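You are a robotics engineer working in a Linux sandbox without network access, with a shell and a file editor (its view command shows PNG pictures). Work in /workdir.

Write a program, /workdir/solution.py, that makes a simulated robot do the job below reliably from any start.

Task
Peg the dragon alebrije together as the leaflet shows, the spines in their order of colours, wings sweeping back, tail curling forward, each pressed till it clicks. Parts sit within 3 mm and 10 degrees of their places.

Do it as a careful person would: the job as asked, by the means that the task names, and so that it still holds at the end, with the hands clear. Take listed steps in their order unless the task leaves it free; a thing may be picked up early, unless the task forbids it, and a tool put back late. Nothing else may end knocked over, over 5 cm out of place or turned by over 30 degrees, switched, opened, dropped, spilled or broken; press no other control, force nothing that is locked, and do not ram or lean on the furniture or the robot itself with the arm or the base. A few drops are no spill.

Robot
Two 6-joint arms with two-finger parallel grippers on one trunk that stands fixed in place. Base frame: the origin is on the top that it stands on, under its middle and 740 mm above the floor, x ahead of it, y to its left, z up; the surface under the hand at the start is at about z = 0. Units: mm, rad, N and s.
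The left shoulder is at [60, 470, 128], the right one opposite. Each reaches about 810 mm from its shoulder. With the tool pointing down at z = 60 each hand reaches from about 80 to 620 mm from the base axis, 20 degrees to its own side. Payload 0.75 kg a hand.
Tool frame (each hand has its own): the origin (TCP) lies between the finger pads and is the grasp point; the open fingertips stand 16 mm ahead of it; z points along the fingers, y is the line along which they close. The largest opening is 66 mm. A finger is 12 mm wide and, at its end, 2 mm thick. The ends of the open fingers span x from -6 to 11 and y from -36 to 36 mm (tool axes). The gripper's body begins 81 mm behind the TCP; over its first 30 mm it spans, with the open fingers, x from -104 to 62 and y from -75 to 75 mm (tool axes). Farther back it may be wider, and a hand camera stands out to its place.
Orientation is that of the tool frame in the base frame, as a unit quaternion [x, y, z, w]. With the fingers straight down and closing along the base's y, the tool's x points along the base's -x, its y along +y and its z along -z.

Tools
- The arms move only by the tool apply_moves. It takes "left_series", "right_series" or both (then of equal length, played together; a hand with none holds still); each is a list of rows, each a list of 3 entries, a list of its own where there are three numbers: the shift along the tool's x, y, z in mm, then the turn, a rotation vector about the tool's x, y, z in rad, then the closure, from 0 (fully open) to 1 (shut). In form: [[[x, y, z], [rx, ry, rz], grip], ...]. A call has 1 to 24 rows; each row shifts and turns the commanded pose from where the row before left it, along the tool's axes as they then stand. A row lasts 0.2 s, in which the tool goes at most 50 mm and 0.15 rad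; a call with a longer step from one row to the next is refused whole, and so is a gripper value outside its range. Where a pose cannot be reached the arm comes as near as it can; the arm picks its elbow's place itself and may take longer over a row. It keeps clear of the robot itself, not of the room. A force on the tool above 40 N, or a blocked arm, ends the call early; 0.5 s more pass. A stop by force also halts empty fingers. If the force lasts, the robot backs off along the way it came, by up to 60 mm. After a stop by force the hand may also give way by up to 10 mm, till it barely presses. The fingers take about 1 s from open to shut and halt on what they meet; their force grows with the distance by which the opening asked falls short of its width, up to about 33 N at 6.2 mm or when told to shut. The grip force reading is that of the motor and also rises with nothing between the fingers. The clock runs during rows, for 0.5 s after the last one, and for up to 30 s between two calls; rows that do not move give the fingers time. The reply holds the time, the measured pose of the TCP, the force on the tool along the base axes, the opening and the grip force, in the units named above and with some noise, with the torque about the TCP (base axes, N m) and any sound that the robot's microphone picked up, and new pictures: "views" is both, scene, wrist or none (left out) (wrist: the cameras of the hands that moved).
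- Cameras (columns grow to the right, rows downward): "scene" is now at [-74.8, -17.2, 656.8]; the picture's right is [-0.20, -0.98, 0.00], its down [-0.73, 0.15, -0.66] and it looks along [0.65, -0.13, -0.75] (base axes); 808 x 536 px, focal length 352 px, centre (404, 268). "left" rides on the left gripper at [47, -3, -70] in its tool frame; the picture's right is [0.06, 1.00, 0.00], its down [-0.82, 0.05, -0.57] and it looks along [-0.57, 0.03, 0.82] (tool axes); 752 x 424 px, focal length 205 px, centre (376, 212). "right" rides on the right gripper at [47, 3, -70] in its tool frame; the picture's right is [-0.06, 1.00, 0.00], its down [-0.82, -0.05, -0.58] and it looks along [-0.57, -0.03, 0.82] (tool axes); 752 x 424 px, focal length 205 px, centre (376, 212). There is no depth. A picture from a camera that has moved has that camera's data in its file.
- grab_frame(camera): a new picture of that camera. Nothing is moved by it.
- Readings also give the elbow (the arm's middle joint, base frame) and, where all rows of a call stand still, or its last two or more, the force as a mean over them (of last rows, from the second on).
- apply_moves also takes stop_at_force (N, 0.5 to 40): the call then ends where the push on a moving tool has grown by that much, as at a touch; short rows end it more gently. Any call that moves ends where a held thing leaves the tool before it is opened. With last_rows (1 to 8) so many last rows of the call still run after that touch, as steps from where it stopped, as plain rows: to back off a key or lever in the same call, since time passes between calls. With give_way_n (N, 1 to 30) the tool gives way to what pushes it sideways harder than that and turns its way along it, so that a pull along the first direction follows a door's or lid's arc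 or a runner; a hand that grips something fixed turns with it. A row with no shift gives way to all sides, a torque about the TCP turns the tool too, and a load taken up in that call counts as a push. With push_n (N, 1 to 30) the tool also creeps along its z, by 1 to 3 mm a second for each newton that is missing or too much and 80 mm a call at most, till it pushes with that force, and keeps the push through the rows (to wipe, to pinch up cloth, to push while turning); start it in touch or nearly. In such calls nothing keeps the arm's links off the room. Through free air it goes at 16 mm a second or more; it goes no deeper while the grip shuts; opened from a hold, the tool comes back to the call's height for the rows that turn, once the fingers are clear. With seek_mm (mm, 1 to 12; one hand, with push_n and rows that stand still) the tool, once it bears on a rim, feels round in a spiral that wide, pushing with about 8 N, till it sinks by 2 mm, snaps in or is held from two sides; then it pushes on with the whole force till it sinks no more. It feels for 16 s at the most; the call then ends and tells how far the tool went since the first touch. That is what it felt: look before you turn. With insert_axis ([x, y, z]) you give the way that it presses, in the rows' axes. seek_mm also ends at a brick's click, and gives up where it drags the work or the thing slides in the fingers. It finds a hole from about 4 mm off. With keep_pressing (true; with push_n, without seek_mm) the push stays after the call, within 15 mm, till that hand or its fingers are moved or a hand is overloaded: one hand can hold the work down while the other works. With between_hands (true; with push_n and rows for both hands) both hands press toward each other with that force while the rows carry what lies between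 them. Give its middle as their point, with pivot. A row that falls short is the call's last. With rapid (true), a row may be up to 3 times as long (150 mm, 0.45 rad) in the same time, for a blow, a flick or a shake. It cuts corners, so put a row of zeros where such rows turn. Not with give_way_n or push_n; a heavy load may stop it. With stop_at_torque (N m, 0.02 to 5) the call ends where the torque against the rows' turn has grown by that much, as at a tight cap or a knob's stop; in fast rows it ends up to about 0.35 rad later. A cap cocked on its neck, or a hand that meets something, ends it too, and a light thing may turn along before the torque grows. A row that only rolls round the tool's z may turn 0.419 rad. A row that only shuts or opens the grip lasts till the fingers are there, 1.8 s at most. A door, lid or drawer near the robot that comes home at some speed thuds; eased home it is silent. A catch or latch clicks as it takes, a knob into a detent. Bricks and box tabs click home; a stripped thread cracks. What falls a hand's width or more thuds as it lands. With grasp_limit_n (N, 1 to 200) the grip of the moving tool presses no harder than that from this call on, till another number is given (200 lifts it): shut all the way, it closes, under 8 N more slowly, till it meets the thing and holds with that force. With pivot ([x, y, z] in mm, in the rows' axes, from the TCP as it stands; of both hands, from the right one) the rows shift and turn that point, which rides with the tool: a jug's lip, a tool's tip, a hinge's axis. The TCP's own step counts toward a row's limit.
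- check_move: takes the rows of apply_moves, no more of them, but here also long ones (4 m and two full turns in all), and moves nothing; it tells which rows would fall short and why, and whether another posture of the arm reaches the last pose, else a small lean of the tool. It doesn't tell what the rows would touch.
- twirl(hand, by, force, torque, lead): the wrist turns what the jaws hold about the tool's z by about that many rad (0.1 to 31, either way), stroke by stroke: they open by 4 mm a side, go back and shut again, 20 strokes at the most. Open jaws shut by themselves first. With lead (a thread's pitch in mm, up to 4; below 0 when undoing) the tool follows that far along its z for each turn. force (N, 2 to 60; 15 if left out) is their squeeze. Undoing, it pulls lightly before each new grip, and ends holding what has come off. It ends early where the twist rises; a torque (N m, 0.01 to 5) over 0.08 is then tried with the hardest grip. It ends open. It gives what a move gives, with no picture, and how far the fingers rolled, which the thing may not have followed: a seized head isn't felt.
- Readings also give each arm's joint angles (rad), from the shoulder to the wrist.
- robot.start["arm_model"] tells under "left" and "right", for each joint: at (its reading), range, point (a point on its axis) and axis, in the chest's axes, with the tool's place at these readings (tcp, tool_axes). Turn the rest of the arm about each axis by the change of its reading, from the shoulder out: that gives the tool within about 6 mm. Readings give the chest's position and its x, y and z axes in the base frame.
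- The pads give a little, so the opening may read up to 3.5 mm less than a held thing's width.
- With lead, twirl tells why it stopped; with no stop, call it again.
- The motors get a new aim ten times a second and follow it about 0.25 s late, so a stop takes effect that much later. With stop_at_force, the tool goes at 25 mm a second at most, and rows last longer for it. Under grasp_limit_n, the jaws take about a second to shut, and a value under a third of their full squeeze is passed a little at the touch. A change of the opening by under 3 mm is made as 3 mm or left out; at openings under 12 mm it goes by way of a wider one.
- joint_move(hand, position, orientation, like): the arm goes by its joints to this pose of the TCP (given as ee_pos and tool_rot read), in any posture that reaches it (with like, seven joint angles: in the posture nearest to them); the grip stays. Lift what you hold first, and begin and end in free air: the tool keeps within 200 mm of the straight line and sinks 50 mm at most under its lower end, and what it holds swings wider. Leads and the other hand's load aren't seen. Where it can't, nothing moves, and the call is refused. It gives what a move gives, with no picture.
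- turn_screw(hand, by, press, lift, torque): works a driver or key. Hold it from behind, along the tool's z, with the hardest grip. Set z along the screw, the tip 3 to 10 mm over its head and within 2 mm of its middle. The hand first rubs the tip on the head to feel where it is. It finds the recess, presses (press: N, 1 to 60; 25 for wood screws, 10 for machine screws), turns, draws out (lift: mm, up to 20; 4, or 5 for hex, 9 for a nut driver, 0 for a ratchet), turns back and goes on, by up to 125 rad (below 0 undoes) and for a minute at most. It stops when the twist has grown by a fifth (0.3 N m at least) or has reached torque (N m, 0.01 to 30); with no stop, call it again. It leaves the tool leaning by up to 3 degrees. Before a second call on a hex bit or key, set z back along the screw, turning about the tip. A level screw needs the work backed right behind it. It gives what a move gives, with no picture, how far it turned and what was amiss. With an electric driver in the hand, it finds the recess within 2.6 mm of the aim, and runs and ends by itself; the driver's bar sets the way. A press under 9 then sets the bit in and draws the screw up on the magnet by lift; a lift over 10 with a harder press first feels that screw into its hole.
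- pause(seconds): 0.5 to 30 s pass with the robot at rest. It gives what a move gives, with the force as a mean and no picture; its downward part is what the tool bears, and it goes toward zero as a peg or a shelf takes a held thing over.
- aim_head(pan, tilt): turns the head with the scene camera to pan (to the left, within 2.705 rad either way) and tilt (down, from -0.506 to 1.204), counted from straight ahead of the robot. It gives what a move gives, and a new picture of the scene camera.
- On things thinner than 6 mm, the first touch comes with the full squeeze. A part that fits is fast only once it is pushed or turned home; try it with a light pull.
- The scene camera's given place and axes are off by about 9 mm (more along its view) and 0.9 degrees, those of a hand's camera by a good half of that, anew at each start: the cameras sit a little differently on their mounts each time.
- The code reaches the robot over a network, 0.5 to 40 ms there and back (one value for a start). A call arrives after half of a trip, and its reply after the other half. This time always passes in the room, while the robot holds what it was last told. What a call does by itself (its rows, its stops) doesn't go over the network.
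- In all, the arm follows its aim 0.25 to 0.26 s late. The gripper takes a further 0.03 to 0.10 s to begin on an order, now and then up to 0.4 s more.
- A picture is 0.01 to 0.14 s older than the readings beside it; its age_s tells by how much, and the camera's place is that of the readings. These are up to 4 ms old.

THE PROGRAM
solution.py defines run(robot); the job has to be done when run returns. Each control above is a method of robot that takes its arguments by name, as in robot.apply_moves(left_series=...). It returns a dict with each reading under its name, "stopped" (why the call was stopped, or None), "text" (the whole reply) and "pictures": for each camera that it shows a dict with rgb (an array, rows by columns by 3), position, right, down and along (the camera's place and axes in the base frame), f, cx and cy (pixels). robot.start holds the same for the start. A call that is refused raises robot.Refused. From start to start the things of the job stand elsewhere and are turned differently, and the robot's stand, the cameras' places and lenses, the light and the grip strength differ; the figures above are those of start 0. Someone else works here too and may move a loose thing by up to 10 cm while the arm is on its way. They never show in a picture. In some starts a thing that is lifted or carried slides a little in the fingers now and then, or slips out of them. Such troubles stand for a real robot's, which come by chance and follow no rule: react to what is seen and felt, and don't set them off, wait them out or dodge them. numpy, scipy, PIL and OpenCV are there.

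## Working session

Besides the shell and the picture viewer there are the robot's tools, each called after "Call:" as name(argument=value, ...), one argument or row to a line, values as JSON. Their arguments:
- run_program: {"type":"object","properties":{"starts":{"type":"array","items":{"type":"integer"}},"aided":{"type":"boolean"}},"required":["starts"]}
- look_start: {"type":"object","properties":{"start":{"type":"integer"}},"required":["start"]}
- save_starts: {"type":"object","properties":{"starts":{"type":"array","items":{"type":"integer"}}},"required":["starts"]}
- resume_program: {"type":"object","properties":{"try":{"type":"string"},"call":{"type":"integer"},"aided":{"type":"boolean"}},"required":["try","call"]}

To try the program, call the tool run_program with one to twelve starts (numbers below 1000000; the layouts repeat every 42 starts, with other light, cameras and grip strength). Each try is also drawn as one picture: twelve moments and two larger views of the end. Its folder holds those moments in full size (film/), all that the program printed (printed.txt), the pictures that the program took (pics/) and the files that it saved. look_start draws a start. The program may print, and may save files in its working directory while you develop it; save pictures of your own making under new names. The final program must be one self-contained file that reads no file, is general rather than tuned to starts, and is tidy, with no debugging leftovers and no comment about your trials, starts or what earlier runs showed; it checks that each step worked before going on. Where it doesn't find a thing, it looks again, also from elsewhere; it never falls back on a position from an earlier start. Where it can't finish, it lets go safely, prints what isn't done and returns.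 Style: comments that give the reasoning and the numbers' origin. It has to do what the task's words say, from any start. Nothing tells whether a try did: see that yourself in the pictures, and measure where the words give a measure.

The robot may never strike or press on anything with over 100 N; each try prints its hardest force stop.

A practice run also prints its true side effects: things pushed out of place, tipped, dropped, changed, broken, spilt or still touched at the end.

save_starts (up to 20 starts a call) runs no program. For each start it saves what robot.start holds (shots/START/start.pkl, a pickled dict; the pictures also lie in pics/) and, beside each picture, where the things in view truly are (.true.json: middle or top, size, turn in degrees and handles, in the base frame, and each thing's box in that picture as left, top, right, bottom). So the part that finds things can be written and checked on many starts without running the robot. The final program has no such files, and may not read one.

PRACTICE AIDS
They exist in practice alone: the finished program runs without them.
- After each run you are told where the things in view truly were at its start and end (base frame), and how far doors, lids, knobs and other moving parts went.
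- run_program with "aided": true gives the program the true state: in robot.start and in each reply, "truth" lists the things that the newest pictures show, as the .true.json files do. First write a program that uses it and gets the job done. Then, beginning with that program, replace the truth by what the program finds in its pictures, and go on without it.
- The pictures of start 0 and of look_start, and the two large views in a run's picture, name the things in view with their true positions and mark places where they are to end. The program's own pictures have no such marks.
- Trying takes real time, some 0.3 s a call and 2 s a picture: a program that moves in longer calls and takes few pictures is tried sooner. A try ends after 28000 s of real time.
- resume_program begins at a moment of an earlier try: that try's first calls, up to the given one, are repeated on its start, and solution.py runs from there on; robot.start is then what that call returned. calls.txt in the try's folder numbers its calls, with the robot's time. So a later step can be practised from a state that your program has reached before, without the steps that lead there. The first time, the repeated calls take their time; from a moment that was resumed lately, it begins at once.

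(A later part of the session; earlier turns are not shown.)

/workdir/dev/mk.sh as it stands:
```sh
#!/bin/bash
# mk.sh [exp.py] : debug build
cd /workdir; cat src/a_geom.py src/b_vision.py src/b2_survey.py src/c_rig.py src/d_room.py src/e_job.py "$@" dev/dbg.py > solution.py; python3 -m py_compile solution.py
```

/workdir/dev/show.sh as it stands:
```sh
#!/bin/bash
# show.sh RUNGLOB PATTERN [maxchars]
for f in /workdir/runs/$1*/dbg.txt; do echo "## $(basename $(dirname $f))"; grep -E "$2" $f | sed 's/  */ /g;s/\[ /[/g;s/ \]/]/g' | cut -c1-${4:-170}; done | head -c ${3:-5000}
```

```bash
cd /workdir && bash dev/show.sh '05[45]' "SPUN|dots|cone|press|TROUBLE|PECK" 3500 160; cat src/a_geom.py src/c_rig.py
```

```text
## 054_start1018
[304 483] PECK horn (0, 0) 3 [-4.15 2.56 2.3 4.57 3.8 5.67 2.9 7.67 2.2]
[314 494] cone 7.1 [5.84 11.14 2.1]
[314 494] dots 0.9299624 (np.int64(20), np.int64(29))
[314 494] SPUN -4 1 1 [-1]
[316 496] press 8 0.2 [4.65 8.4 8.45] 7.0
[317 498] press 13 0.9 [2.78 5.25 14.94] 7.0
[370 581] PECK horn (0, 0) 3 [-2.53 3.07 2.5 5.08 2.4 6.78 2.5]
[384 595] cone 7.8 [8.6 14.13 2.85]
[384 595] dots 0.93045 (np.int64(25), np.int64(30))
[384 595] SPUN -3 0 0 [1]
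[385 597] press 8 1.3 [6.17 9.96 8.74] 7.8
## 055_start1017
[335 491] PECK horn (0, 0) 5 [-4.59 2.42 5.5 4.82 5.2 6.33 4.8 8.23 4.5]
[345 503] cone 7.4 [0.69 1.38 4.23]
[345 503] dots 0.9295783 (np.int64(19), np.int64(28))
[345 503] SPUN -6 1 1 [-2]
[347 505] press 8 0.4 [0.72 3.34 12.16] 7.4
[348 507] press 13 1.5 [0.9 2.7 16.23] 7.4
[380 548] PECK horn (0, 0) 3 [-3.47 1.93 4.5 3.72 4.3 5.94 4.4 7.54 4.]
[390 559] cone 7.0 [0.66 1.79 4.63]
[390 559] dots 0.94053257 (np.int64(19), np.int64(32))
[390 559] SPUN 0 0 0 [-1]
[391 560] press 8 1.2 [0.78 1.45 11.48] 7.0
"""Pegs the dragon alebrije together in the leaflet's order: seven spines, horns, ears, tail, wings.

The head camera finds the dragon, the two drying boards and the leaflet. The arms' readings are
millimetres and degrees off, so every hand picture also feeds a filter that learns these errors.
Each part is drawn from its board, set into its slot by sight and feel, and pressed until the
microphone hears its click. Where a slot is out of reach, the dragon is first slid nearer.
"""
import cv2
import numpy as np
from scipy import ndimage
from scipy.optimize import linear_sum_assignment
from scipy.spatial.transform import Rotation

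# ---------------------------------------------------------------------------
# Frames: 4 x 4 matrices, in mm and rad.
# ---------------------------------------------------------------------------


def frame(axes=np.eye(3), origin=(0, 0, 0)):
    T = np.eye(4)
    T[:3, :3], T[:3, 3] = axes, origin
    return T


def shift(x=0.0, y=0.0, z=0.0):
    return frame(origin=(x, y, z))


def turn(x=0.0, y=0.0, z=0.0):
    return frame(Rotation.from_rotvec([x, y, z]).as_matrix())


def from6(v):
    return shift(*v[:3]) @ turn(*v[3:6])


def to6(T):
    return np.r_[T[:3, 3], Rotation.from_matrix(T[:3, :3]).as_rotvec()]


def inv(T):
    return frame(T[:3, :3].T, -T[:3, :3].T @ T[:3, 3])


def carry(T, points):
    return np.asarray(points, float) @ T[:3, :3].T + T[:3, 3]


def on_table(x, y, yaw):
    """Pose of a thing that stands on the table; for arrays, a stack of poses."""
    T = np.tile(np.eye(4), np.shape(yaw) + (1, 1))
    T[..., 0, 0] = T[..., 1, 1] = np.cos(yaw)
    T[..., 1, 0], T[..., 0, 1], T[..., 0, 3], T[..., 1, 3] = np.sin(yaw), -np.sin(yaw), x, y
    return T


def yaw_of(T):
    return np.arctan2(T[1, 0], T[0, 0])


def wrap(angle):
    return (angle + np.pi) % (2 * np.pi) - np.pi


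def jacobian(function, x, step=1e-4):
    base = function(x)
    return base, np.array([function(x + step * e) - base for e in np.eye(len(x))]).T / step


DOWN = frame(np.diag([-1.0, 1.0, -1.0]))  # fingers down, hand camera on the -x side

# ---------------------------------------------------------------------------
# The arms, and what is learnt about their errors
# ---------------------------------------------------------------------------


class Trouble(Exception):
    """A step did not go as planned; the job looks round and takes it up again."""


class Refusal(Trouble):
    """The robot has refused a call; nothing has moved."""


class Rattle(Trouble):
    """A call has ended because something came loose from the fingers."""


class Arm:
    """One arm. Its "read" poses are those of the motors; "true" ones are corrected by the cameras."""

    def __init__(self, rig, name, first):
        start = rig.robot.start
        model = start["arm_model"][name]
        points = np.array(model["point"], float)
        self.rig, self.name = rig, name
        self.side = 1 if name == "left" else -1
        self.errors = slice(first, first + 15)  # in the filter: 6 joint offsets, the foot's tilt, the camera's mount and lens
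        self.shoulder = points[1] + start["chest position"]
        self.upper, self.fore = np.linalg.norm(points[3] - points[1]), np.linalg.norm(points[5] - points[3])
        self.hand = np.linalg.norm(model["tcp"] - points[5])
        upper = points[3] - points[1]
        self.crank = np.arctan2(upper @ np.cross(model["axis"][1], [0, 0, 1]), upper[2]) - model["at"][1]
        self.take(start)
        self.command, self.grip, self.lags = self.read, 0.0, []
        self.mount = inv(self.read) @ camera_pose(start["pictures"][name])
        self.fingers = inv(self.mount)  # in the camera's frame

    def take(self, reply):
        axes = Rotation.from_quat(reply[self.name + "_tool_rot"]).as_matrix()
        self.read = frame(axes, reply[self.name + "_ee_pos"])
        self.opening, self.angles = reply[self.name + "_grip_width"], list(reply[self.name + "_joint angles"])
        self.force = np.array(reply.get(self.name + "_mean force", reply[self.name + "_force"]), float)

    def forward(self, q):
        T = shift(*self.shoulder) @ turn(z=q[0]) @ turn(y=q[1] + self.crank) @ shift(z=self.upper)
        T = T @ turn(y=q[2] - self.crank) @ shift(z=self.fore)
        return T @ turn(z=q[3]) @ turn(y=q[4]) @ turn(z=q[5]) @ shift(z=self.hand)

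    def joints(self, T):
        """Elbow-up joint angles for a pose or a stack of them; beyond reach, those of the stretched arm."""
        x, y, z = np.moveaxis(T[..., :3, 3] - self.hand * T[..., :3, 2] - self.shoulder, -1, 0)
        bend = (x * x + y * y + z * z - self.upper ** 2 - self.fore ** 2) / (2 * self.upper * self.fore)
        azimuth, bend = np.arctan2(y, x), np.arccos(np.clip(bend, -1, 1))
        lean = np.arctan2(np.hypot(x, y), z) - np.arctan2(self.fore * np.sin(bend), self.upper + self.fore * np.cos(bend))
        # The rows of the tool's axes, turned back through the waist and then through the forearm's slope.
        u, v, w = np.moveaxis(T[..., :3, :3], (-2, -1), (0, 1))
        u, v = np.cos(azimuth) * u + np.sin(azimuth) * v, np.cos(azimuth) * v - np.sin(azimuth) * u
        u, w = np.cos(lean + bend) * u - np.sin(lean + bend) * w, np.cos(lean + bend) * w + np.sin(lean + bend) * u
        return np.array([azimuth, lean - self.crank, bend + self.crank, np.arctan2(v[2], u[2]),
                         np.arccos(np.clip(w[2], -1, 1)), np.arctan2(w[1], -w[0])])

    def slack(self, T):
        """Least room (rad) to a joint's limit, the stretched elbow or the straight wrist."""
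        q = (self.joints(T).T - self.rig.state[self.errors][:6]).T
        return np.min([q[1] + 1.8, 1.22 - q[1], q[2] - 0.4, 3.1 - q[2], 2.0 - abs(q[3]),
                       q[4] - 0.15, 2.199 - q[4], 3.05 - abs(q[5])], axis=0)

    def camera(self, read=None, state=None):
        read = self.read if read is None else read
        error = (self.rig.state if state is None else state)[self.errors]
        q, foot = self.joints(read), shift(*self.shoulder) @ turn(*error[6:8]) @ shift(*-self.shoulder)
        return foot @ self.forward(q + error[:6]) @ inv(self.forward(q)) @ read @ self.mount @ from6(error[8:14])

    def tool(self, read=None):
        return self.camera(read) @ self.fingers

    def reading_for(self, target):
        read = target
        for _ in range(3):
            read = read @ inv(self.tool(read)) @ target
        return read

    def view(self, picture):
        return View(picture, self.camera(), self.zoom)

    def own_view(self, picture):
        """The picture as a view in the tool frame."""
        return View(picture, inv(self.fingers), self.zoom)

    @property
    def zoom(self):
        return 1 + self.rig.state[self.errors][-1]

    def links(self, T):
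        """Shoulder, elbow and wrist."""
        azimuth, lean = self.joints(T)[:2] + [0, self.crank]
        up = np.array([np.cos(azimuth) * np.sin(lean), np.sin(azimuth) * np.sin(lean), np.cos(lean)])
        return np.array([self.shoulder, self.shoulder + self.upper * up, carry(T, [0, 0, -self.hand])])

    def path(self, start, goals, stride=30.0, swing=0.13):
        """Poses along straight lines through the goals; the wrist turns the way that its joints allow."""
        poses = []
        for goal in goals:
            q0, q1, way = self.joints(start), self.joints(goal), goal[:3, 3] - start[:3, 3]
            direct = to6(inv(start) @ goal)
            by_joints = max(np.linalg.norm(direct[3:]), abs(q1[5] - q0[5])) > 0.6

            def between(share):
                turned = self.forward(q0 + share * (q1 - q0)) if by_joints and share < 1 else start @ from6(share * direct)
                return frame(turned[:3, :3], start[:3, 3] + share * way)

            probe = [between(s) for s in np.linspace(0, 1, 7)]
            turning = 6 * max(np.linalg.norm(to6(inv(a) @ b)[3:]) for a, b in zip(probe, probe[1:]))
            count = int(np.ceil(max(np.linalg.norm(way) / stride, turning / swing) - 0.01))
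            poses += [between(k / count) for k in range(1, count + 1)]
            start = goal
        return poses

    def rows(self, goals, stride=30.0, swing=0.13):
        rows, here = [], self.command
        for pose in self.path(here, goals, stride, swing):
            wrist = carry(pose, [0, 0, -self.hand]) - self.shoulder
            beyond = max(1 - (self.upper + self.fore - 4) / np.linalg.norm(wrist), 0)  # the elbow stays a little bent
            step = to6(inv(here) @ shift(*-beyond * wrist) @ pose)
            step[:3] = step[:3].round(1)  # as the robot rounds them
            rows.append([step[:3].tolist(), step[3:].tolist(), self.grip])
            here = here @ from6(step)
        return rows

    def still(self, count):
        return [[[0, 0, 0], [0, 0, 0], self.grip] for _ in range(count)]

    def play(self, rows, look=False, **options):
        """Send rows, 24 to a call."""
        for k in range(0, len(rows), 24):
            views = "wrist" if look and k + 24 >= len(rows) else "none"
            reply = self.rig.call("apply_moves", views=views, **{self.name + "_series": rows[k:k + 24]}, **options)
            for row in rows[k:k + 24]:
                self.command = self.command @ from6(row[0] + row[1])
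            self.heed(reply)
            if "out of reach" in reply["text"]:
                self.by_joints(self.read)  # rows count from the command, which is no longer known
                raise Trouble(f"the {self.name} arm fell short")
        return reply

    def heed(self, reply):
        """After a stop, the robot's command is where the tool is."""
        if reply["stopped"]:
            self.command = self.read
            kind = Rattle if "left the tool" in reply["stopped"] else Trouble
            raise kind(f"the {self.name} arm was stopped ({reply['stopped']})")

    def move(self, *targets, stride=30.0, rest=1, **options):
        return self.play(self.rows([self.reading_for(t) for t in targets], stride) + self.still(rest), **options)

    def shove(self, commands):
        """Go slowly through poses. A thing that rattles in the half-open fingers ends a call; then go on from there."""
        poses = self.path(self.command, commands, 8, 0.05)
        while poses:
            try:
                return self.play(self.rows(poses, 12, 0.1) + self.still(1))
            except Rattle:
                poses = poses[np.argmin([np.linalg.norm((T - self.read)[:2, 3]) for T in poses]) + 1:]

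    def jump(self, command):
        """A short move, by the joints: that repeats to 0.2 mm, while rows scatter by a millimetre."""
        try:
            self.by_joints(command)
        except Refusal:  # close to the arm's own foot, only rows are taken
            dbg('REFUSED', command[:3, 3])
            self.play(self.rows([command]) + self.still(1))

    def by_joints(self, command):
        command = frame(command[:3, :3], command[:3, 3].round())  # the robot takes whole millimetres
        reply = self.rig.call("joint_move", hand=self.name, position=command[:3, 3].tolist(), like=self.angles,
                              orientation=Rotation.from_matrix(command[:3, :3]).as_quat().round(4).tolist())
        self.command = command
        self.heed(reply)

    def lag(self):
        return wrap(self.joints(self.command) - self.joints(self.read))

    def lower(self, command):
        """Come down on a pose from above and from one side, so that friction leaves the same lag each time."""
        out = command[:2, 3] - self.shoulder[:2]
        self.jump(shift(*3 * np.array([out[1], -out[0]]) / np.linalg.norm(out), 16) @ command)
        self.jump(command)

    def hover(self, target, point, within):
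        """Bring the tool to a true pose, with its given point (tool frame) less than so many mm off sideways."""
        # Friction leaves the tool up to a centimetre high or low, much as it did at the last hover near here.
        read, goal = self.reading_for(target), carry(target, point)
        log = []  # dbg(
        q = self.joints(read)
        lag = next((lag for place, lag in self.lags[::-1] if np.linalg.norm(place - goal) < 60), self.lag())
        command, touches = self.forward(q + lag) @ inv(self.forward(q)) @ read, 0
        for attempt in range(7):
            self.lower(command)
            error, tilt = goal - carry(self.tool(), point), to6(target @ inv(self.tool()))[3:]
            log.append(error.round(1).tolist())  # dbg(
            touches += self.force[2] > 13  # friction alone reads about 5 N
            if np.linalg.norm(error) > 14 or np.linalg.norm(tilt) > 0.09 or touches > 2:
                raise Trouble(f"something is in the {self.name} hand's way")
            if attempt < 2 and np.linalg.norm(tilt) > 0.012:
                command = frame(turn(*tilt)[:3, :3] @ command[:3, :3],
                                self.command[:3, 3] + target[:3, 3] - self.tool()[:3, 3])
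            elif np.linalg.norm(error[:2]) < within + 0.05 * attempt and -2.2 < error[2] < 1.5:
                break
            else:
                command = shift(*error) @ (self.command if attempt < 3 else command)
        self.lags.append((goal, self.lag()))
        dbg('  hover', log, np.degrees(tilt))

    def rise(self, height, **options):
        """Straight up after a descent: shoulder, elbow and wrist first turn back through their friction."""
        q = self.joints(self.command)
        self.jump(shift(z=4) @ self.forward(q + [0, -0.015, -0.018, 0, 0.008, 0]) @ inv(self.forward(q)) @ self.command)
        self.jump(shift(z=14) @ self.command)
        return self.play(self.rows([self.towards(self.command, height - 18)], 20) + self.still(1), **options)

    def towards(self, T, height):
        """The pose so much higher, or as high as the arm reaches straight above it."""
        return next((shift(z=z) @ T for z in np.arange(height, 0, -5) if self.slack(shift(z=z) @ T) > 0), T)

    def open_to(self, width, **options):
        self.grip = float(np.clip(1 - width / 66, 0, 1))
        try:
            return self.play(self.still(2), **options)
        except Rattle:
            return self.play(self.still(2), **options)

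    def look(self):
        return self.play(self.still(1), look=True)["pictures"][self.name]


class Rig:
    """The robot, with a Kalman filter over its errors and the places of the things on the table."""
    THINGS = {"dragon": slice(30, 33), "left board": slice(33, 36), "right board": slice(36, 39)}

    def __init__(self, robot):
        self.robot, self.clicked = robot, False
        self.left, self.right = self.arms = Arm(self, "left", 0), Arm(self, "right", 15)
        self.reset()

    def reset(self):
        self.state = np.zeros(39)
        # The stated errors: a few degrees over the joints, half a degree and some mm in a camera's mount.
        arm = [0.015, 0.015, 0.015, 0.03, 0.03, 0.04] + [0.007] * 2 + [7] * 3 + [0.006] * 3 + [0.008]
        self.covariance = np.diag(np.array(arm * 2 + [30, 30, 0.2] * 3, float) ** 2)

    def call(self, name, **arguments):
        try:
            reply = getattr(self.robot, name)(**arguments)
        except self.robot.Refused as refusal:
            raise Refusal(f"the robot refused a move ({refusal})") from None
        self.clicked |= "snap" in reply["text"]
        for arm in self.arms:
            if arm.name + "_ee_pos" in reply:
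                arm.take(reply)
        return reply

    def place(self, thing):
        return on_table(*self.state[self.THINGS[thing]])

    def forget(self, thing, T=None):
        """Treat a thing as moved, to T if that is given."""
        part = self.THINGS[thing]
        if T is not None:
            self.state[part] = T[0, 3], T[1, 3], yaw_of(T)
        self.covariance[part, :] = self.covariance[:, part] = 0
        self.covariance[part, part] = np.diag([30.0, 30.0, 0.2]) ** 2

    def touch(self, thing):
        """A thing that was touched may have slid by a few millimetres."""
        part = self.THINGS[thing]
        self.covariance[part, part] += np.diag([2.0, 2.0, 0.015]) ** 2

    def update(self, eye, thing, seen, evidence):
        """Take in a thing's pose as seen in the frame of a camera.

        Returns False where it fits no flat place on the table, as when the thing is tilted.
        """
        part, zoom, size = self.THINGS[thing], eye.zoom, len(self.state)

        def misfit(x):
            change = to6(inv(eye.camera(state=x) @ from6(x[size:]) @ seen) @ on_table(*x[part]))
            return evidence @ np.r_[change, (1 + x[eye.errors][-1]) / zoom - 1, 1]

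        # A single camera pose scatters by about 0.3 mm and 0.1 degrees round the model.
        scatter = np.diag([0.35] * 3 + [0.002] * 3) ** 2
        for moved in (False, True):
            if moved:
                self.forget(thing, eye.camera() @ seen)
            x = self.state
            for _ in range(2):
                r, J = jacobian(misfit, np.r_[x, np.zeros(6)])
                H = J[:, :size]
                r = r + H @ (self.state - x)
                S = H @ self.covariance @ H.T + J[:, size:] @ scatter @ J[:, size:].T + np.eye(7)
                gain = self.covariance @ H.T @ np.linalg.inv(S)
                x = self.state - gain @ r
            if r @ np.linalg.solve(S, r) < 27:  # chi-square of 7 values, passed once in 3000
                self.state, self.covariance = x, self.covariance - gain @ S @ gain.T
                return True
        return False

    def spread(self, eye, thing):
        """Standard deviations of a thing's expected pose before a camera, allowing for a small push."""
        part, T = self.THINGS[thing], inv(eye.camera()) @ self.place(thing)
        _, J = jacobian(lambda x: to6(inv(eye.camera(state=x) @ T) @ on_table(*x[part])), self.state)
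        return np.sqrt(np.diag(J @ self.covariance @ J.T) + np.array([8, 8, 0.7, 0.004, 0.004, 0.05]) ** 2)
```

```bash
cd /workdir && bash dev/mk.sh && tail -5 solution.py && cp -r src tmp/src_056
```

```text
    return job
_mount=Job.mount
def _m(self,part):
    snapshot(self,_ST['n']);return _mount(self,part)
Job.mount=_m
```

Call:
run_program(
  starts=[1029,1030,1031,1032,1033,1034,1035,1036,1037,1038,1039,1040],
  aided=true,
)

```text
start 1029: the program ran to its end; ended at 902 s after 590 calls; force stops 1, the hardest at 43 N; side effects: none; picture: runs/056_start1029/film.png
truly, at the start (base frame, mm): dragon body middle [228.0, 88.0, 62.0], turned -131.0 degrees; red spine middle [322.0, 463.0, 28.0], turned -90.0 degrees; orange spine middle [262.0, 438.0, 31.0], turned -90.0 degrees; yellow spine middle [322.0, 363.0, 34.0], turned -90.0 degrees; green spine middle [261.0, 338.0, 35.0], turned -90.0 degrees; blue spine middle [262.0, 488.0, 34.0], turned -90.0 degrees; purple spine middle [322.0, 413.0, 31.0], turned -90.0 degrees; pink spine middle [262.0, 388.0, 28.0], turned -90.0 degrees; white horn middle [369.0, -312.0, 34.0], turned -69.0 degrees; yellow ear middle [333.0, -219.0, 39.0], turned -69.0 degrees; orange wing middle [382.0, -234.0, 56.0], turned -69.0 degrees; white horn middle [387.0, -359.0, 34.0], turned -69.0 degrees; yellow ear middle [351.0, -265.0, 39.0], turned -69.0 degrees; orange wing middle [419.0, -220.0, 56.0], turned -69.0 degrees; green tail middle [445.0, -328.0, 63.0], turned -69.0 degrees; spine drying board middle [292.0, 413.0, 9.0], turned -90.0 degrees
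truly, at the end (base frame, mm): dragon body middle [225.0, -64.0, 62.0], turned -179.0 degrees; red spine middle [262.0, -64.0, 96.0], turned -179.0 degrees; orange spine middle [238.0, -64.0, 101.0], turned -179.0 degrees; yellow spine middle [213.0, -64.0, 104.0], turned -179.0 degrees; green spine middle [189.0, -65.0, 105.0], turned -180.0 degrees; blue spine middle [164.0, -65.0, 103.0], turned -180.0 degrees; purple spine middle [140.0, -65.0, 99.0], turned -180.0 degrees; pink spine middle [115.0, -65.0, 94.0], turned -180.0 degrees; white horn middle [347.0, -76.0, 137.0], turned -177.0 degrees; yellow ear middle [311.0, -83.0, 145.0], turned -179.0 degrees; orange wing middle [382.0, -236.0, 56.0], turned -61.0 degrees; white horn middle [346.0, -49.0, 137.0], turned -175.0 degrees; yellow ear middle [310.0, -43.0, 145.0], turned -179.0 degrees; orange wing middle [437.0, -233.0, 22.0], turned 3.0 degrees; green tail middle [70.0, -66.0, 124.0], turned -178.0 degrees; spine drying board middle [294.0, 413.0, 9.0], turned -91.0 degrees
tail: the right arm was stopped (stopped in row 5 (right hand): the force on the tool passed its limit at 43 N (the readings are from after the stop); the commanded pose is now the measured one)
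tail: the dragon is not where it was
wing: the board came up with the wing
wing: the wing is not between the fingers
wing: the wing is not between the fingers
wing: the wing is not between the fingers
wing: the wing is not between the fingers
wing: the wing is not between the fingers
Not done: wing, wing

start 1030: the program ran to its end; ended at 947 s after 677 calls; force stops 0; side effects: none; picture: runs/056_start1030/film.png
truly, at the start (base frame, mm): dragon body middle [238.0, 2.0, 62.0], turned -116.0 degrees; red spine middle [427.0, 376.0, 28.0], turned -100.0 degrees; orange spine middle [363.0, 362.0, 31.0], turned -100.0 degrees; yellow spine middle [410.0, 278.0, 34.0], turned -100.0 degrees; green spine middle [346.0, 264.0, 35.0], turned -100.0 degrees; blue spine middle [372.0, 411.0, 34.0], turned -100.0 degrees; purple spine middle [418.0, 327.0, 31.0], turned -100.0 degrees; pink spine middle [355.0, 313.0, 28.0], turned -100.0 degrees; white horn middle [282.0, -374.0, 34.0], turned -80.0 degrees; yellow ear middle [265.0, -276.0, 39.0], turned -80.0 degrees; orange wing middle [310.0, -301.0, 56.0], turned -80.0 degrees; white horn middle [291.0, -424.0, 34.0], turned -80.0 degrees; yellow ear middle [274.0, -325.0, 39.0], turned -80.0 degrees; orange wing middle [350.0, -294.0, 56.0], turned -80.0 degrees; green tail middle [353.0, -405.0, 63.0], turned -80.0 degrees; leaflet middle [535.0, -55.0, 133.0], turned -90.0 degrees
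truly, at the end (base frame, mm): dragon body middle [224.0, -55.0, 62.0], turned -176.0 degrees; red spine middle [261.0, -52.0, 96.0], turned -175.0 degrees; orange spine middle [237.0, -54.0, 101.0], turned -175.0 degrees; yellow spine middle [212.0, -56.0, 104.0], turned -176.0 degrees; green spine middle [188.0, -58.0, 105.0], turned -176.0 degrees; blue spine middle [163.0, -59.0, 103.0], turned -176.0 degrees; purple spine middle [139.0, -61.0, 99.0], turned -176.0 degrees; pink spine middle [114.0, -63.0, 94.0], turned -176.0 degrees; white horn middle [346.0, -60.0, 137.0], turned -171.0 degrees; yellow ear middle [310.0, -69.0, 145.0], turned -176.0 degrees; orange wing middle [205.0, -27.0, 125.0], turned -176.0 degrees; white horn middle [344.0, -33.0, 137.0], turned -173.0 degrees; yellow ear middle [307.0, -29.0, 145.0], turned -176.0 degrees; orange wing middle [209.0, -85.0, 125.0], turned -176.0 degrees; green tail middle [69.0, -66.0, 124.0], turned -176.0 degrees; wing drying board middle [314.0, -342.0, 9.0], turned -80.0 degrees
All parts have clicked home.

start 1031: the program ran to its end; ended at 832 s after 596 calls; force stops 0; side effects: none; picture: runs/056_start1031/film.png
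truly, at the start (base frame, mm): dragon body middle [261.0, -41.0, 62.0], turned 36.0 degrees; red spine middle [330.0, 297.0, 28.0], turned -123.0 degrees; orange spine middle [266.0, 309.0, 31.0], turned -123.0 degrees; yellow spine middle [276.0, 213.0, 34.0], turned -123.0 degrees; green spine middle [212.0, 225.0, 35.0], turned -123.0 degrees; blue spine middle [294.0, 350.0, 34.0], turned -123.0 degrees; purple spine middle [303.0, 255.0, 31.0], turned -123.0 degrees; pink spine middle [239.0, 267.0, 28.0], turned -123.0 degrees; white horn middle [370.0, -418.0, 34.0], turned -70.0 degrees; yellow ear middle [335.0, -324.0, 39.0], turned -70.0 degrees; orange wing middle [384.0, -340.0, 56.0], turned -70.0 degrees; white horn middle [387.0, -465.0, 34.0], turned -70.0 degrees; yellow ear middle [353.0, -371.0, 39.0], turned -70.0 degrees; orange wing middle [422.0, -327.0, 56.0], turned -70.0 degrees; green tail middle [446.0, -435.0, 63.0], turned -70.0 degrees; spine drying board middle [278.0, 271.0, 9.0], turned -123.0 degrees
truly, at the end (base frame, mm): dragon body middle [137.0, -111.0, 62.0], turned 52.0 degrees; red spine middle [114.0, -140.0, 96.0], turned 51.0 degrees; orange spine middle [129.0, -121.0, 101.0], turned 51.0 degrees; yellow spine middle [144.0, -102.0, 104.0], turned 52.0 degrees; green spine middle [159.0, -82.0, 105.0], turned 52.0 degrees; blue spine middle [174.0, -63.0, 103.0], turned 52.0 degrees; purple spine middle [190.0, -44.0, 99.0], turned 52.0 degrees; pink spine middle [205.0, -25.0, 94.0], turned 52.0 degrees; white horn middle [51.0, -198.0, 137.0], turned 52.0 degrees; yellow ear middle [68.0, -165.0, 145.0], turned 52.0 degrees; orange wing middle [170.0, -116.0, 125.0], turned 52.0 degrees; white horn middle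 [72.0, -214.0, 137.0], turned 54.0 degrees; yellow ear middle [100.0, -190.0, 145.0], turned 52.0 degrees; orange wing middle [124.0, -80.0, 125.0], turned 52.0 degrees; green tail middle [233.0, 11.0, 124.0], turned 51.0 degrees; wing drying board middle [391.0, -383.0, 9.0], turned -69.0 degrees
All parts have clicked home.

start 1032: the program ran to its end; ended at 929 s after 621 calls; force stops 0; side effects: none; picture: runs/056_start1032/film.png
truly, at the start (base frame, mm): dragon body middle [220.0, -120.0, 62.0], turned 123.0 degrees; red spine middle [278.0, 292.0, 28.0], turned -85.0 degrees; orange spine middle [220.0, 262.0, 31.0], turned -85.0 degrees; yellow spine middle [287.0, 193.0, 34.0], turned -85.0 degrees; green spine middle [229.0, 162.0, 35.0], turned -85.0 degrees; blue spine middle [216.0, 312.0, 34.0], turned -85.0 degrees; purple spine middle [282.0, 242.0, 31.0], turned -85.0 degrees; pink spine middle [225.0, 212.0, 28.0], turned -85.0 degrees; white horn middle [310.0, -462.0, 34.0], turned -94.0 degrees; yellow ear middle [318.0, -363.0, 39.0], turned -94.0 degrees; orange wing middle [355.0, -398.0, 56.0], turned -94.0 degrees; white horn middle [307.0, -512.0, 34.0], turned -94.0 degrees; yellow ear middle [314.0, -413.0, 39.0], turned -94.0 degrees; orange wing middle [395.0, -401.0, 56.0], turned -94.0 degrees; green tail middle [372.0, -509.0, 63.0], turned -94.0 degrees; spine drying board middle [253.0, 240.0, 9.0], turned -85.0 degrees
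truly, at the end (base frame, mm): dragon body middle [144.0, -120.0, 62.0], turned 85.0 degrees; red spine middle [141.0, -158.0, 96.0], turned 85.0 degrees; orange spine middle [143.0, -133.0, 101.0], turned 85.0 degrees; yellow spine middle [145.0, -109.0, 104.0], turned 85.0 degrees; green spine middle [148.0, -84.0, 105.0], turned 85.0 degrees; blue spine middle [150.0, -60.0, 103.0], turned 85.0 degrees; purple spine middle [152.0, -36.0, 99.0], turned 85.0 degrees; pink spine middle [154.0, -11.0, 94.0], turned 85.0 degrees; white horn middle [120.0, -240.0, 137.0], turned 87.0 degrees; yellow ear middle [117.0, -204.0, 145.0], turned 85.0 degrees; orange wing middle [175.0, -106.0, 125.0], turned 85.0 degrees; white horn middle [147.0, -243.0, 137.0], turned 88.0 degrees; yellow ear middle [157.0, -207.0, 145.0], turned 85.0 degrees; orange wing middle [117.0, -101.0, 125.0], turned 85.0 degrees; green tail middle [158.0, 34.0, 124.0], turned 85.0 degrees; wing drying board middle [350.0, -436.0, 9.0], turned -94.0 degrees
All parts have clicked home.

start 1033: the program ran to its end; ended at 854 s after 599 calls; force stops 1, the hardest at 44 N; side effects: none; picture: runs/056_start1033/film.png
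truly, at the start (base frame, mm): dragon body middle [282.0, 15.0, 62.0], turned 154.0 degrees; red spine middle [261.0, 338.0, 28.0], turned -80.0 degrees; orange spine middle [206.0, 303.0, 31.0], turned -80.0 degrees; yellow spine middle [277.0, 239.0, 34.0], turned -80.0 degrees; green spine middle [222.0, 205.0, 35.0], turned -80.0 degrees; blue spine middle [197.0, 353.0, 34.0], turned -80.0 degrees; purple spine middle [269.0, 289.0, 31.0], turned -80.0 degrees; pink spine middle [214.0, 254.0, 28.0], turned -80.0 degrees; white horn middle [236.0, -290.0, 34.0], turned -116.0 degrees; yellow ear middle [279.0, -200.0, 39.0], turned -116.0 degrees; orange wing middle [301.0, -246.0, 56.0], turned -116.0 degrees; white horn middle [214.0, -335.0, 34.0], turned -116.0 degrees; yellow ear middle [257.0, -245.0, 39.0], turned -116.0 degrees; orange wing middle [337.0, -264.0, 56.0], turned -116.0 degrees; green tail middle [276.0, -356.0, 63.0], turned -116.0 degrees; wing drying board middle [278.0, -283.0, 9.0], turned -116.0 degrees
truly, at the end (base frame, mm): dragon body middle [285.0, -79.0, 62.0], turned 157.0 degrees; red spine middle [320.0, -94.0, 96.0], turned 157.0 degrees; orange spine middle [297.0, -84.0, 101.0], turned 157.0 degrees; yellow spine middle [275.0, -75.0, 104.0], turned 157.0 degrees; green spine middle [252.0, -65.0, 105.0], turned 157.0 degrees; blue spine middle [230.0, -55.0, 103.0], turned 157.0 degrees; purple spine middle [207.0, -46.0, 99.0], turned 157.0 degrees; pink spine middle [185.0, -36.0, 94.0], turned 157.0 degrees; white horn middle [392.0, -139.0, 137.0], turned 162.0 degrees; yellow ear middle [356.0, -131.0, 145.0], turned 157.0 degrees; orange wing middle [282.0, -46.0, 125.0], turned 157.0 degrees; white horn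 middle [403.0, -115.0, 137.0], turned 162.0 degrees; yellow ear middle [372.0, -94.0, 145.0], turned 157.0 degrees; orange wing middle [259.0, -99.0, 125.0], turned 157.0 degrees; green tail middle [143.0, -18.0, 124.0], turned 157.0 degrees; wing drying board middle [281.0, -275.0, 9.0], turned -115.0 degrees
purple spine: the left arm was stopped (stopped in row 6 (left hand): the force on the tool passed its limit at 44 N (the readings are from after the stop); the commanded pose is now the measured one)
All parts have clicked home.

start 1034: the program ran to its end; ended at 989 s after 724 calls; force stops 0; side effects: none; picture: runs/056_start1034/film.png
truly, at the start (base frame, mm): dragon body middle [273.0, -23.0, 62.0], turned -109.0 degrees; red spine middle [273.0, 402.0, 28.0], turned -78.0 degrees; orange spine middle [220.0, 365.0, 31.0], turned -78.0 degrees; yellow spine middle [294.0, 304.0, 34.0], turned -78.0 degrees; green spine middle [241.0, 267.0, 35.0], turned -78.0 degrees; blue spine middle [210.0, 414.0, 34.0], turned -78.0 degrees; purple spine middle [284.0, 353.0, 31.0], turned -78.0 degrees; pink spine middle [230.0, 316.0, 28.0], turned -78.0 degrees; white horn middle [197.0, -379.0, 34.0], turned -73.0 degrees; yellow ear middle [167.0, -284.0, 39.0], turned -73.0 degrees; orange wing middle [215.0, -303.0, 56.0], turned -73.0 degrees; white horn middle [212.0, -427.0, 34.0], turned -73.0 degrees; yellow ear middle [182.0, -332.0, 39.0], turned -73.0 degrees; orange wing middle [253.0, -291.0, 56.0], turned -73.0 degrees; green tail middle [272.0, -400.0, 63.0], turned -73.0 degrees; spine drying board middle [254.0, 347.0, 9.0], turned -78.0 degrees
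truly, at the end (base frame, mm): dragon body middle [235.0, -64.0, 62.0], turned -178.0 degrees; red spine middle [272.0, -63.0, 96.0], turned -178.0 degrees; orange spine middle [248.0, -63.0, 101.0], turned -178.0 degrees; yellow spine middle [223.0, -64.0, 104.0], turned -178.0 degrees; green spine middle [199.0, -65.0, 105.0], turned -178.0 degrees; blue spine middle [174.0, -65.0, 103.0], turned -179.0 degrees; purple spine middle [150.0, -66.0, 99.0], turned -179.0 degrees; pink spine middle [125.0, -67.0, 94.0], turned -178.0 degrees; white horn middle [356.0, -74.0, 137.0], turned -170.0 degrees; yellow ear middle [321.0, -82.0, 145.0], turned -178.0 degrees; orange wing middle [217.0, -35.0, 125.0], turned -179.0 degrees; white horn middle [356.0, -47.0, 137.0], turned -178.0 degrees; yellow ear middle [320.0, -42.0, 145.0], turned -178.0 degrees; orange wing middle [219.0, -93.0, 125.0], turned -179.0 degrees; green tail middle [80.0, -68.0, 124.0], turned -178.0 degrees; spine drying board middle [280.0, 336.0, 9.0], turned -80.0 degrees
All parts have clicked home.

start 1035: the program ran to its end; ended at 888 s after 633 calls; force stops 0; side effects: none; picture: runs/056_start1035/film.png
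truly, at the start (base frame, mm): dragon body middle [280.0, -50.0, 62.0], turned -102.0 degrees; red spine middle [300.0, 339.0, 28.0], turned -118.0 degrees; orange spine middle [235.0, 344.0, 31.0], turned -118.0 degrees; yellow spine middle [253.0, 250.0, 34.0], turned -118.0 degrees; green spine middle [189.0, 256.0, 35.0], turned -118.0 degrees; blue spine middle [259.0, 389.0, 34.0], turned -118.0 degrees; purple spine middle [277.0, 294.0, 31.0], turned -118.0 degrees; pink spine middle [212.0, 300.0, 28.0], turned -118.0 degrees; white horn middle [302.0, -434.0, 34.0], turned -58.0 degrees; yellow ear middle [249.0, -349.0, 39.0], turned -58.0 degrees; orange wing middle [300.0, -355.0, 56.0], turned -58.0 degrees; white horn middle [329.0, -476.0, 34.0], turned -58.0 degrees; yellow ear middle [276.0, -391.0, 39.0], turned -58.0 degrees; orange wing middle [334.0, -334.0, 56.0], turned -58.0 degrees; green tail middle [380.0, -435.0, 63.0], turned -58.0 degrees; wing drying board middle [319.0, -394.0, 9.0], turned -58.0 degrees
truly, at the end (base frame, mm): dragon body middle [261.0, -72.0, 62.0], turned 171.0 degrees; red spine middle [298.0, -78.0, 96.0], turned 171.0 degrees; orange spine middle [274.0, -74.0, 101.0], turned 171.0 degrees; yellow spine middle [250.0, -70.0, 104.0], turned 171.0 degrees; green spine middle [225.0, -66.0, 105.0], turned 171.0 degrees; blue spine middle [201.0, -62.0, 103.0], turned 170.0 degrees; purple spine middle [177.0, -58.0, 99.0], turned 171.0 degrees; pink spine middle [153.0, -54.0, 94.0], turned 170.0 degrees; white horn middle [379.0, -105.0, 137.0], turned 175.0 degrees; yellow ear middle [342.0, -105.0, 145.0], turned 171.0 degrees; orange wing middle [249.0, -40.0, 125.0], turned 171.0 degrees; white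 horn middle [383.0, -78.0, 137.0], turned 170.0 degrees; yellow ear middle [349.0, -66.0, 145.0], turned 171.0 degrees; orange wing middle [240.0, -98.0, 125.0], turned 171.0 degrees; green tail middle [108.0, -47.0, 124.0], turned 171.0 degrees; wing drying board middle [324.0, -391.0, 9.0], turned -58.0 degrees
All parts have clicked home.

start 1036: the program ran to its end; ended at 826 s after 581 calls; force stops 0; side effects: none; picture: runs/056_start1036/film.png
truly, at the start (base frame, mm): dragon body middle [280.0, -55.0, 62.0], turned 136.0 degrees; red spine middle [371.0, 329.0, 28.0], turned -123.0 degrees; orange spine middle [307.0, 340.0, 31.0], turned -123.0 degrees; yellow spine middle [317.0, 245.0, 34.0], turned -123.0 degrees; green spine middle [253.0, 256.0, 35.0], turned -123.0 degrees; blue spine middle [334.0, 382.0, 34.0], turned -123.0 degrees; purple spine middle [344.0, 287.0, 31.0], turned -123.0 degrees; pink spine middle [280.0, 298.0, 28.0], turned -123.0 degrees; white horn middle [213.0, -439.0, 34.0], turned -65.0 degrees; yellow ear middle [170.0, -349.0, 39.0], turned -65.0 degrees; orange wing middle [220.0, -361.0, 56.0], turned -65.0 degrees; white horn middle [234.0, -484.0, 34.0], turned -65.0 degrees; yellow ear middle [192.0, -394.0, 39.0], turned -65.0 degrees; orange wing middle [257.0, -344.0, 56.0], turned -65.0 degrees; green tail middle [289.0, -450.0, 63.0], turned -65.0 degrees; leaflet middle [608.0, 30.0, 133.0], turned -96.0 degrees
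truly, at the end (base frame, mm): dragon body middle [239.0, -50.0, 62.0], turned 141.0 degrees; red spine middle [269.0, -74.0, 96.0], turned 141.0 degrees; orange spine middle [249.0, -59.0, 101.0], turned 141.0 degrees; yellow spine middle [230.0, -43.0, 104.0], turned 141.0 degrees; green spine middle [211.0, -28.0, 105.0], turned 141.0 degrees; blue spine middle [192.0, -13.0, 103.0], turned 141.0 degrees; purple spine middle [173.0, 3.0, 99.0], turned 141.0 degrees; pink spine middle [154.0, 18.0, 94.0], turned 141.0 degrees; white horn middle [326.0, -137.0, 137.0], turned 146.0 degrees; yellow ear middle [294.0, -120.0, 145.0], turned 141.0 degrees; orange wing middle [244.0, -18.0, 125.0], turned 141.0 degrees; white horn middle [343.0, -116.0, 137.0], turned 143.0 degrees; yellow ear middle [319.0, -88.0, 145.0], turned 141.0 degrees; orange wing middle [208.0, -63.0, 125.0], turned 141.0 degrees; green tail middle [118.0, 46.0, 124.0], turned 142.0 degrees; wing drying board middle [248.0, -395.0, 9.0], turned -65.0 degrees
All parts have clicked home.

start 1037: the program ran to its end; ended at 852 s after 591 calls; force stops 0; side effects: none; picture: runs/056_start1037/film.png
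truly, at the start (base frame, mm): dragon body middle [223.0, -2.0, 62.0], turned 128.0 degrees; red spine middle [246.0, 369.0, 28.0], turned -61.0 degrees; orange spine middle [206.0, 318.0, 31.0], turned -61.0 degrees; yellow spine middle [295.0, 282.0, 34.0], turned -61.0 degrees; green spine middle [255.0, 231.0, 35.0], turned -61.0 degrees; blue spine middle [181.0, 361.0, 34.0], turned -61.0 degrees; purple spine middle [271.0, 326.0, 31.0], turned -61.0 degrees; pink spine middle [231.0, 274.0, 28.0], turned -61.0 degrees; white horn middle [248.0, -379.0, 34.0], turned -92.0 degrees; yellow ear middle [250.0, -279.0, 39.0], turned -92.0 degrees; orange wing middle [290.0, -312.0, 56.0], turned -92.0 degrees; white horn middle [246.0, -429.0, 34.0], turned -92.0 degrees; yellow ear middle [249.0, -329.0, 39.0], turned -92.0 degrees; orange wing middle [329.0, -313.0, 56.0], turned -92.0 degrees; green tail middle [312.0, -423.0, 63.0], turned -92.0 degrees; spine drying board middle [245.0, 311.0, 9.0], turned -61.0 degrees
truly, at the end (base frame, mm): dragon body middle [229.0, -46.0, 62.0], turned 142.0 degrees; red spine middle [259.0, -69.0, 96.0], turned 142.0 degrees; orange spine middle [239.0, -54.0, 101.0], turned 142.0 degrees; yellow spine middle [220.0, -39.0, 104.0], turned 142.0 degrees; green spine middle [201.0, -23.0, 105.0], turned 142.0 degrees; blue spine middle [182.0, -8.0, 103.0], turned 142.0 degrees; purple spine middle [162.0, 7.0, 99.0], turned 142.0 degrees; pink spine middle [143.0, 22.0, 94.0], turned 142.0 degrees; white horn middle [317.0, -131.0, 137.0], turned 141.0 degrees; yellow ear middle [284.0, -114.0, 145.0], turned 142.0 degrees; orange wing middle [234.0, -13.0, 125.0], turned 142.0 degrees; white horn middle [333.0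, -110.0, 137.0], turned 145.0 degrees; yellow ear middle [309.0, -83.0, 145.0], turned 142.0 degrees; orange wing middle [198.0, -58.0, 125.0], turned 141.0 degrees; green tail middle [107.0, 50.0, 124.0], turned 141.0 degrees; wing drying board middle [287.0, -349.0, 9.0], turned -92.0 degrees
All parts have clicked home.

start 1038: the program ran to its end; ended at 1077 s after 694 calls; force stops 0; side effects: none; picture: runs/056_start1038/film.png
truly, at the start (base frame, mm): dragon body middle [252.0, -58.0, 62.0], turned -87.0 degrees; red spine middle [233.0, 361.0, 28.0], turned -67.0 degrees; orange spine middle [188.0, 315.0, 31.0], turned -67.0 degrees; yellow spine middle [272.0, 269.0, 34.0], turned -67.0 degrees; green spine middle [227.0, 223.0, 35.0], turned -67.0 degrees; blue spine middle [168.0, 361.0, 34.0], turned -67.0 degrees; purple spine middle [253.0, 315.0, 31.0], turned -67.0 degrees; pink spine middle [207.0, 269.0, 28.0], turned -67.0 degrees; white horn middle [265.0, -386.0, 34.0], turned -102.0 degrees; yellow ear middle [286.0, -288.0, 39.0], turned -102.0 degrees; orange wing middle [318.0, -328.0, 56.0], turned -102.0 degrees; white horn middle [254.0, -435.0, 34.0], turned -102.0 degrees; yellow ear middle [275.0, -337.0, 39.0], turned -102.0 degrees; orange wing middle [357.0, -337.0, 56.0], turned -102.0 degrees; green tail middle [320.0, -441.0, 63.0], turned -102.0 degrees; leaflet middle [485.0, 9.0, 133.0], turned -98.0 degrees
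truly, at the end (base frame, mm): dragon body middle [145.0, -89.0, 62.0], turned 49.0 degrees; red spine middle [120.0, -117.0, 96.0], turned 49.0 degrees; orange spine middle [136.0, -99.0, 101.0], turned 49.0 degrees; yellow spine middle [152.0, -80.0, 104.0], turned 49.0 degrees; green spine middle [168.0, -61.0, 105.0], turned 49.0 degrees; blue spine middle [184.0, -43.0, 103.0], turned 49.0 degrees; purple spine middle [200.0, -24.0, 99.0], turned 49.0 degrees; pink spine middle [216.0, -6.0, 94.0], turned 49.0 degrees; white horn middle [56.0, -172.0, 137.0], turned 52.0 degrees; yellow ear middle [74.0, -141.0, 145.0], turned 49.0 degrees; orange wing middle [178.0, -95.0, 125.0], turned 50.0 degrees; white horn middle [76.0, -190.0, 137.0], turned 50.0 degrees; yellow ear middle [104.0, -167.0, 145.0], turned 49.0 degrees; orange wing middle [134.0, -57.0, 125.0], turned 49.0 degrees; green tail middle [246.0, 29.0, 124.0], turned 49.0 degrees; wing drying board middle [304.0, -367.0, 9.0], turned -102.0 degrees
the right camera did not make out its fingers, its board and the dragon
All parts have clicked home.

start 1039: the program ran to its end; ended at 834 s after 578 calls; force stops 0; side effects: none; picture: runs/056_start1039/film.png
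truly, at the start (base frame, mm): dragon body middle [236.0, -104.0, 62.0], turned 50.0 degrees; red spine middle [458.0, 278.0, 28.0], turned -115.0 degrees; orange spine middle [393.0, 280.0, 31.0], turned -115.0 degrees; yellow spine middle [416.0, 187.0, 34.0], turned -115.0 degrees; green spine middle [351.0, 190.0, 35.0], turned -115.0 degrees; blue spine middle [414.0, 326.0, 34.0], turned -115.0 degrees; purple spine middle [437.0, 232.0, 31.0], turned -115.0 degrees; pink spine middle [372.0, 235.0, 28.0], turned -115.0 degrees; white horn middle [279.0, -431.0, 34.0], turned -98.0 degrees; yellow ear middle [293.0, -332.0, 39.0], turned -98.0 degrees; orange wing middle [328.0, -369.0, 56.0], turned -98.0 degrees; white horn middle [272.0, -480.0, 34.0], turned -98.0 degrees; yellow ear middle [286.0, -381.0, 39.0], turned -98.0 degrees; orange wing middle [368.0, -375.0, 56.0], turned -98.0 degrees; green tail middle [337.0, -482.0, 63.0], turned -98.0 degrees; wing drying board middle [317.0, -411.0, 9.0], turned -98.0 degrees
truly, at the end (base frame, mm): dragon body middle [134.0, -104.0, 62.0], turned 55.0 degrees; red spine middle [113.0, -135.0, 96.0], turned 54.0 degrees; orange spine middle [127.0, -115.0, 101.0], turned 55.0 degrees; yellow spine middle [141.0, -95.0, 104.0], turned 55.0 degrees; green spine middle [155.0, -75.0, 105.0], turned 55.0 degrees; blue spine middle [169.0, -55.0, 103.0], turned 55.0 degrees; purple spine middle [183.0, -35.0, 99.0], turned 55.0 degrees; pink spine middle [197.0, -14.0, 94.0], turned 55.0 degrees; white horn middle [54.0, -197.0, 137.0], turned 56.0 degrees; yellow ear middle [69.0, -163.0, 145.0], turned 55.0 degrees; orange wing middle [167.0, -107.0, 125.0], turned 55.0 degrees; white horn middle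 [76.0, -212.0, 137.0], turned 55.0 degrees; yellow ear middle [102.0, -186.0, 145.0], turned 55.0 degrees; orange wing middle [120.0, -74.0, 125.0], turned 55.0 degrees; green tail middle [222.0, 23.0, 124.0], turned 55.0 degrees; wing drying board middle [317.0, -407.0, 9.0], turned -98.0 degrees
All parts have clicked home.

start 1040: the program ran to its end; ended at 853 s after 603 calls; force stops 0; side effects: none; picture: runs/056_start1040/film.png
truly, at the start (base frame, mm): dragon body middle [324.0, -4.0, 62.0], turned -117.0 degrees; red spine middle [310.0, 429.0, 28.0], turned -62.0 degrees; orange spine middle [268.0, 378.0, 31.0], turned -62.0 degrees; yellow spine middle [357.0, 340.0, 34.0], turned -62.0 degrees; green spine middle [315.0, 290.0, 35.0], turned -62.0 degrees; blue spine middle [245.0, 422.0, 34.0], turned -62.0 degrees; purple spine middle [333.0, 384.0, 31.0], turned -62.0 degrees; pink spine middle [292.0, 334.0, 28.0], turned -62.0 degrees; white horn middle [428.0, -380.0, 34.0], turned -58.0 degrees; yellow ear middle [376.0, -295.0, 39.0], turned -58.0 degrees; orange wing middle [427.0, -302.0, 56.0], turned -58.0 degrees; white horn middle [455.0, -423.0, 34.0], turned -58.0 degrees; yellow ear middle [402.0, -338.0, 39.0], turned -58.0 degrees; orange wing middle [461.0, -281.0, 56.0], turned -58.0 degrees; green tail middle [506.0, -382.0, 63.0], turned -58.0 degrees; leaflet middle [606.0, 120.0, 133.0], turned -87.0 degrees
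truly, at the end (base frame, mm): dragon body middle [264.0, -57.0, 62.0], turned 167.0 degrees; red spine middle [301.0, -66.0, 96.0], turned 167.0 degrees; orange spine middle [277.0, -60.0, 101.0], turned 167.0 degrees; yellow spine middle [253.0, -55.0, 104.0], turned 167.0 degrees; green spine middle [229.0, -49.0, 105.0], turned 167.0 degrees; blue spine middle [205.0, -44.0, 103.0], turned 167.0 degrees; purple spine middle [181.0, -38.0, 99.0], turned 167.0 degrees; pink spine middle [158.0, -32.0, 94.0], turned 166.0 degrees; white horn middle [379.0, -98.0, 137.0], turned 171.0 degrees; yellow ear middle [343.0, -96.0, 145.0], turned 167.0 degrees; orange wing middle [255.0, -25.0, 125.0], turned 167.0 degrees; white horn middle [386.0, -72.0, 137.0], turned 169.0 degrees; yellow ear middle [352.0, -58.0, 145.0], turned 167.0 degrees; orange wing middle [241.0, -82.0, 125.0], turned 167.0 degrees; green tail middle [113.0, -22.0, 124.0], turned 167.0 degrees; spine drying board middle [313.0, 369.0, 9.0], turned -61.0 degrees
All parts have clicked home.
```

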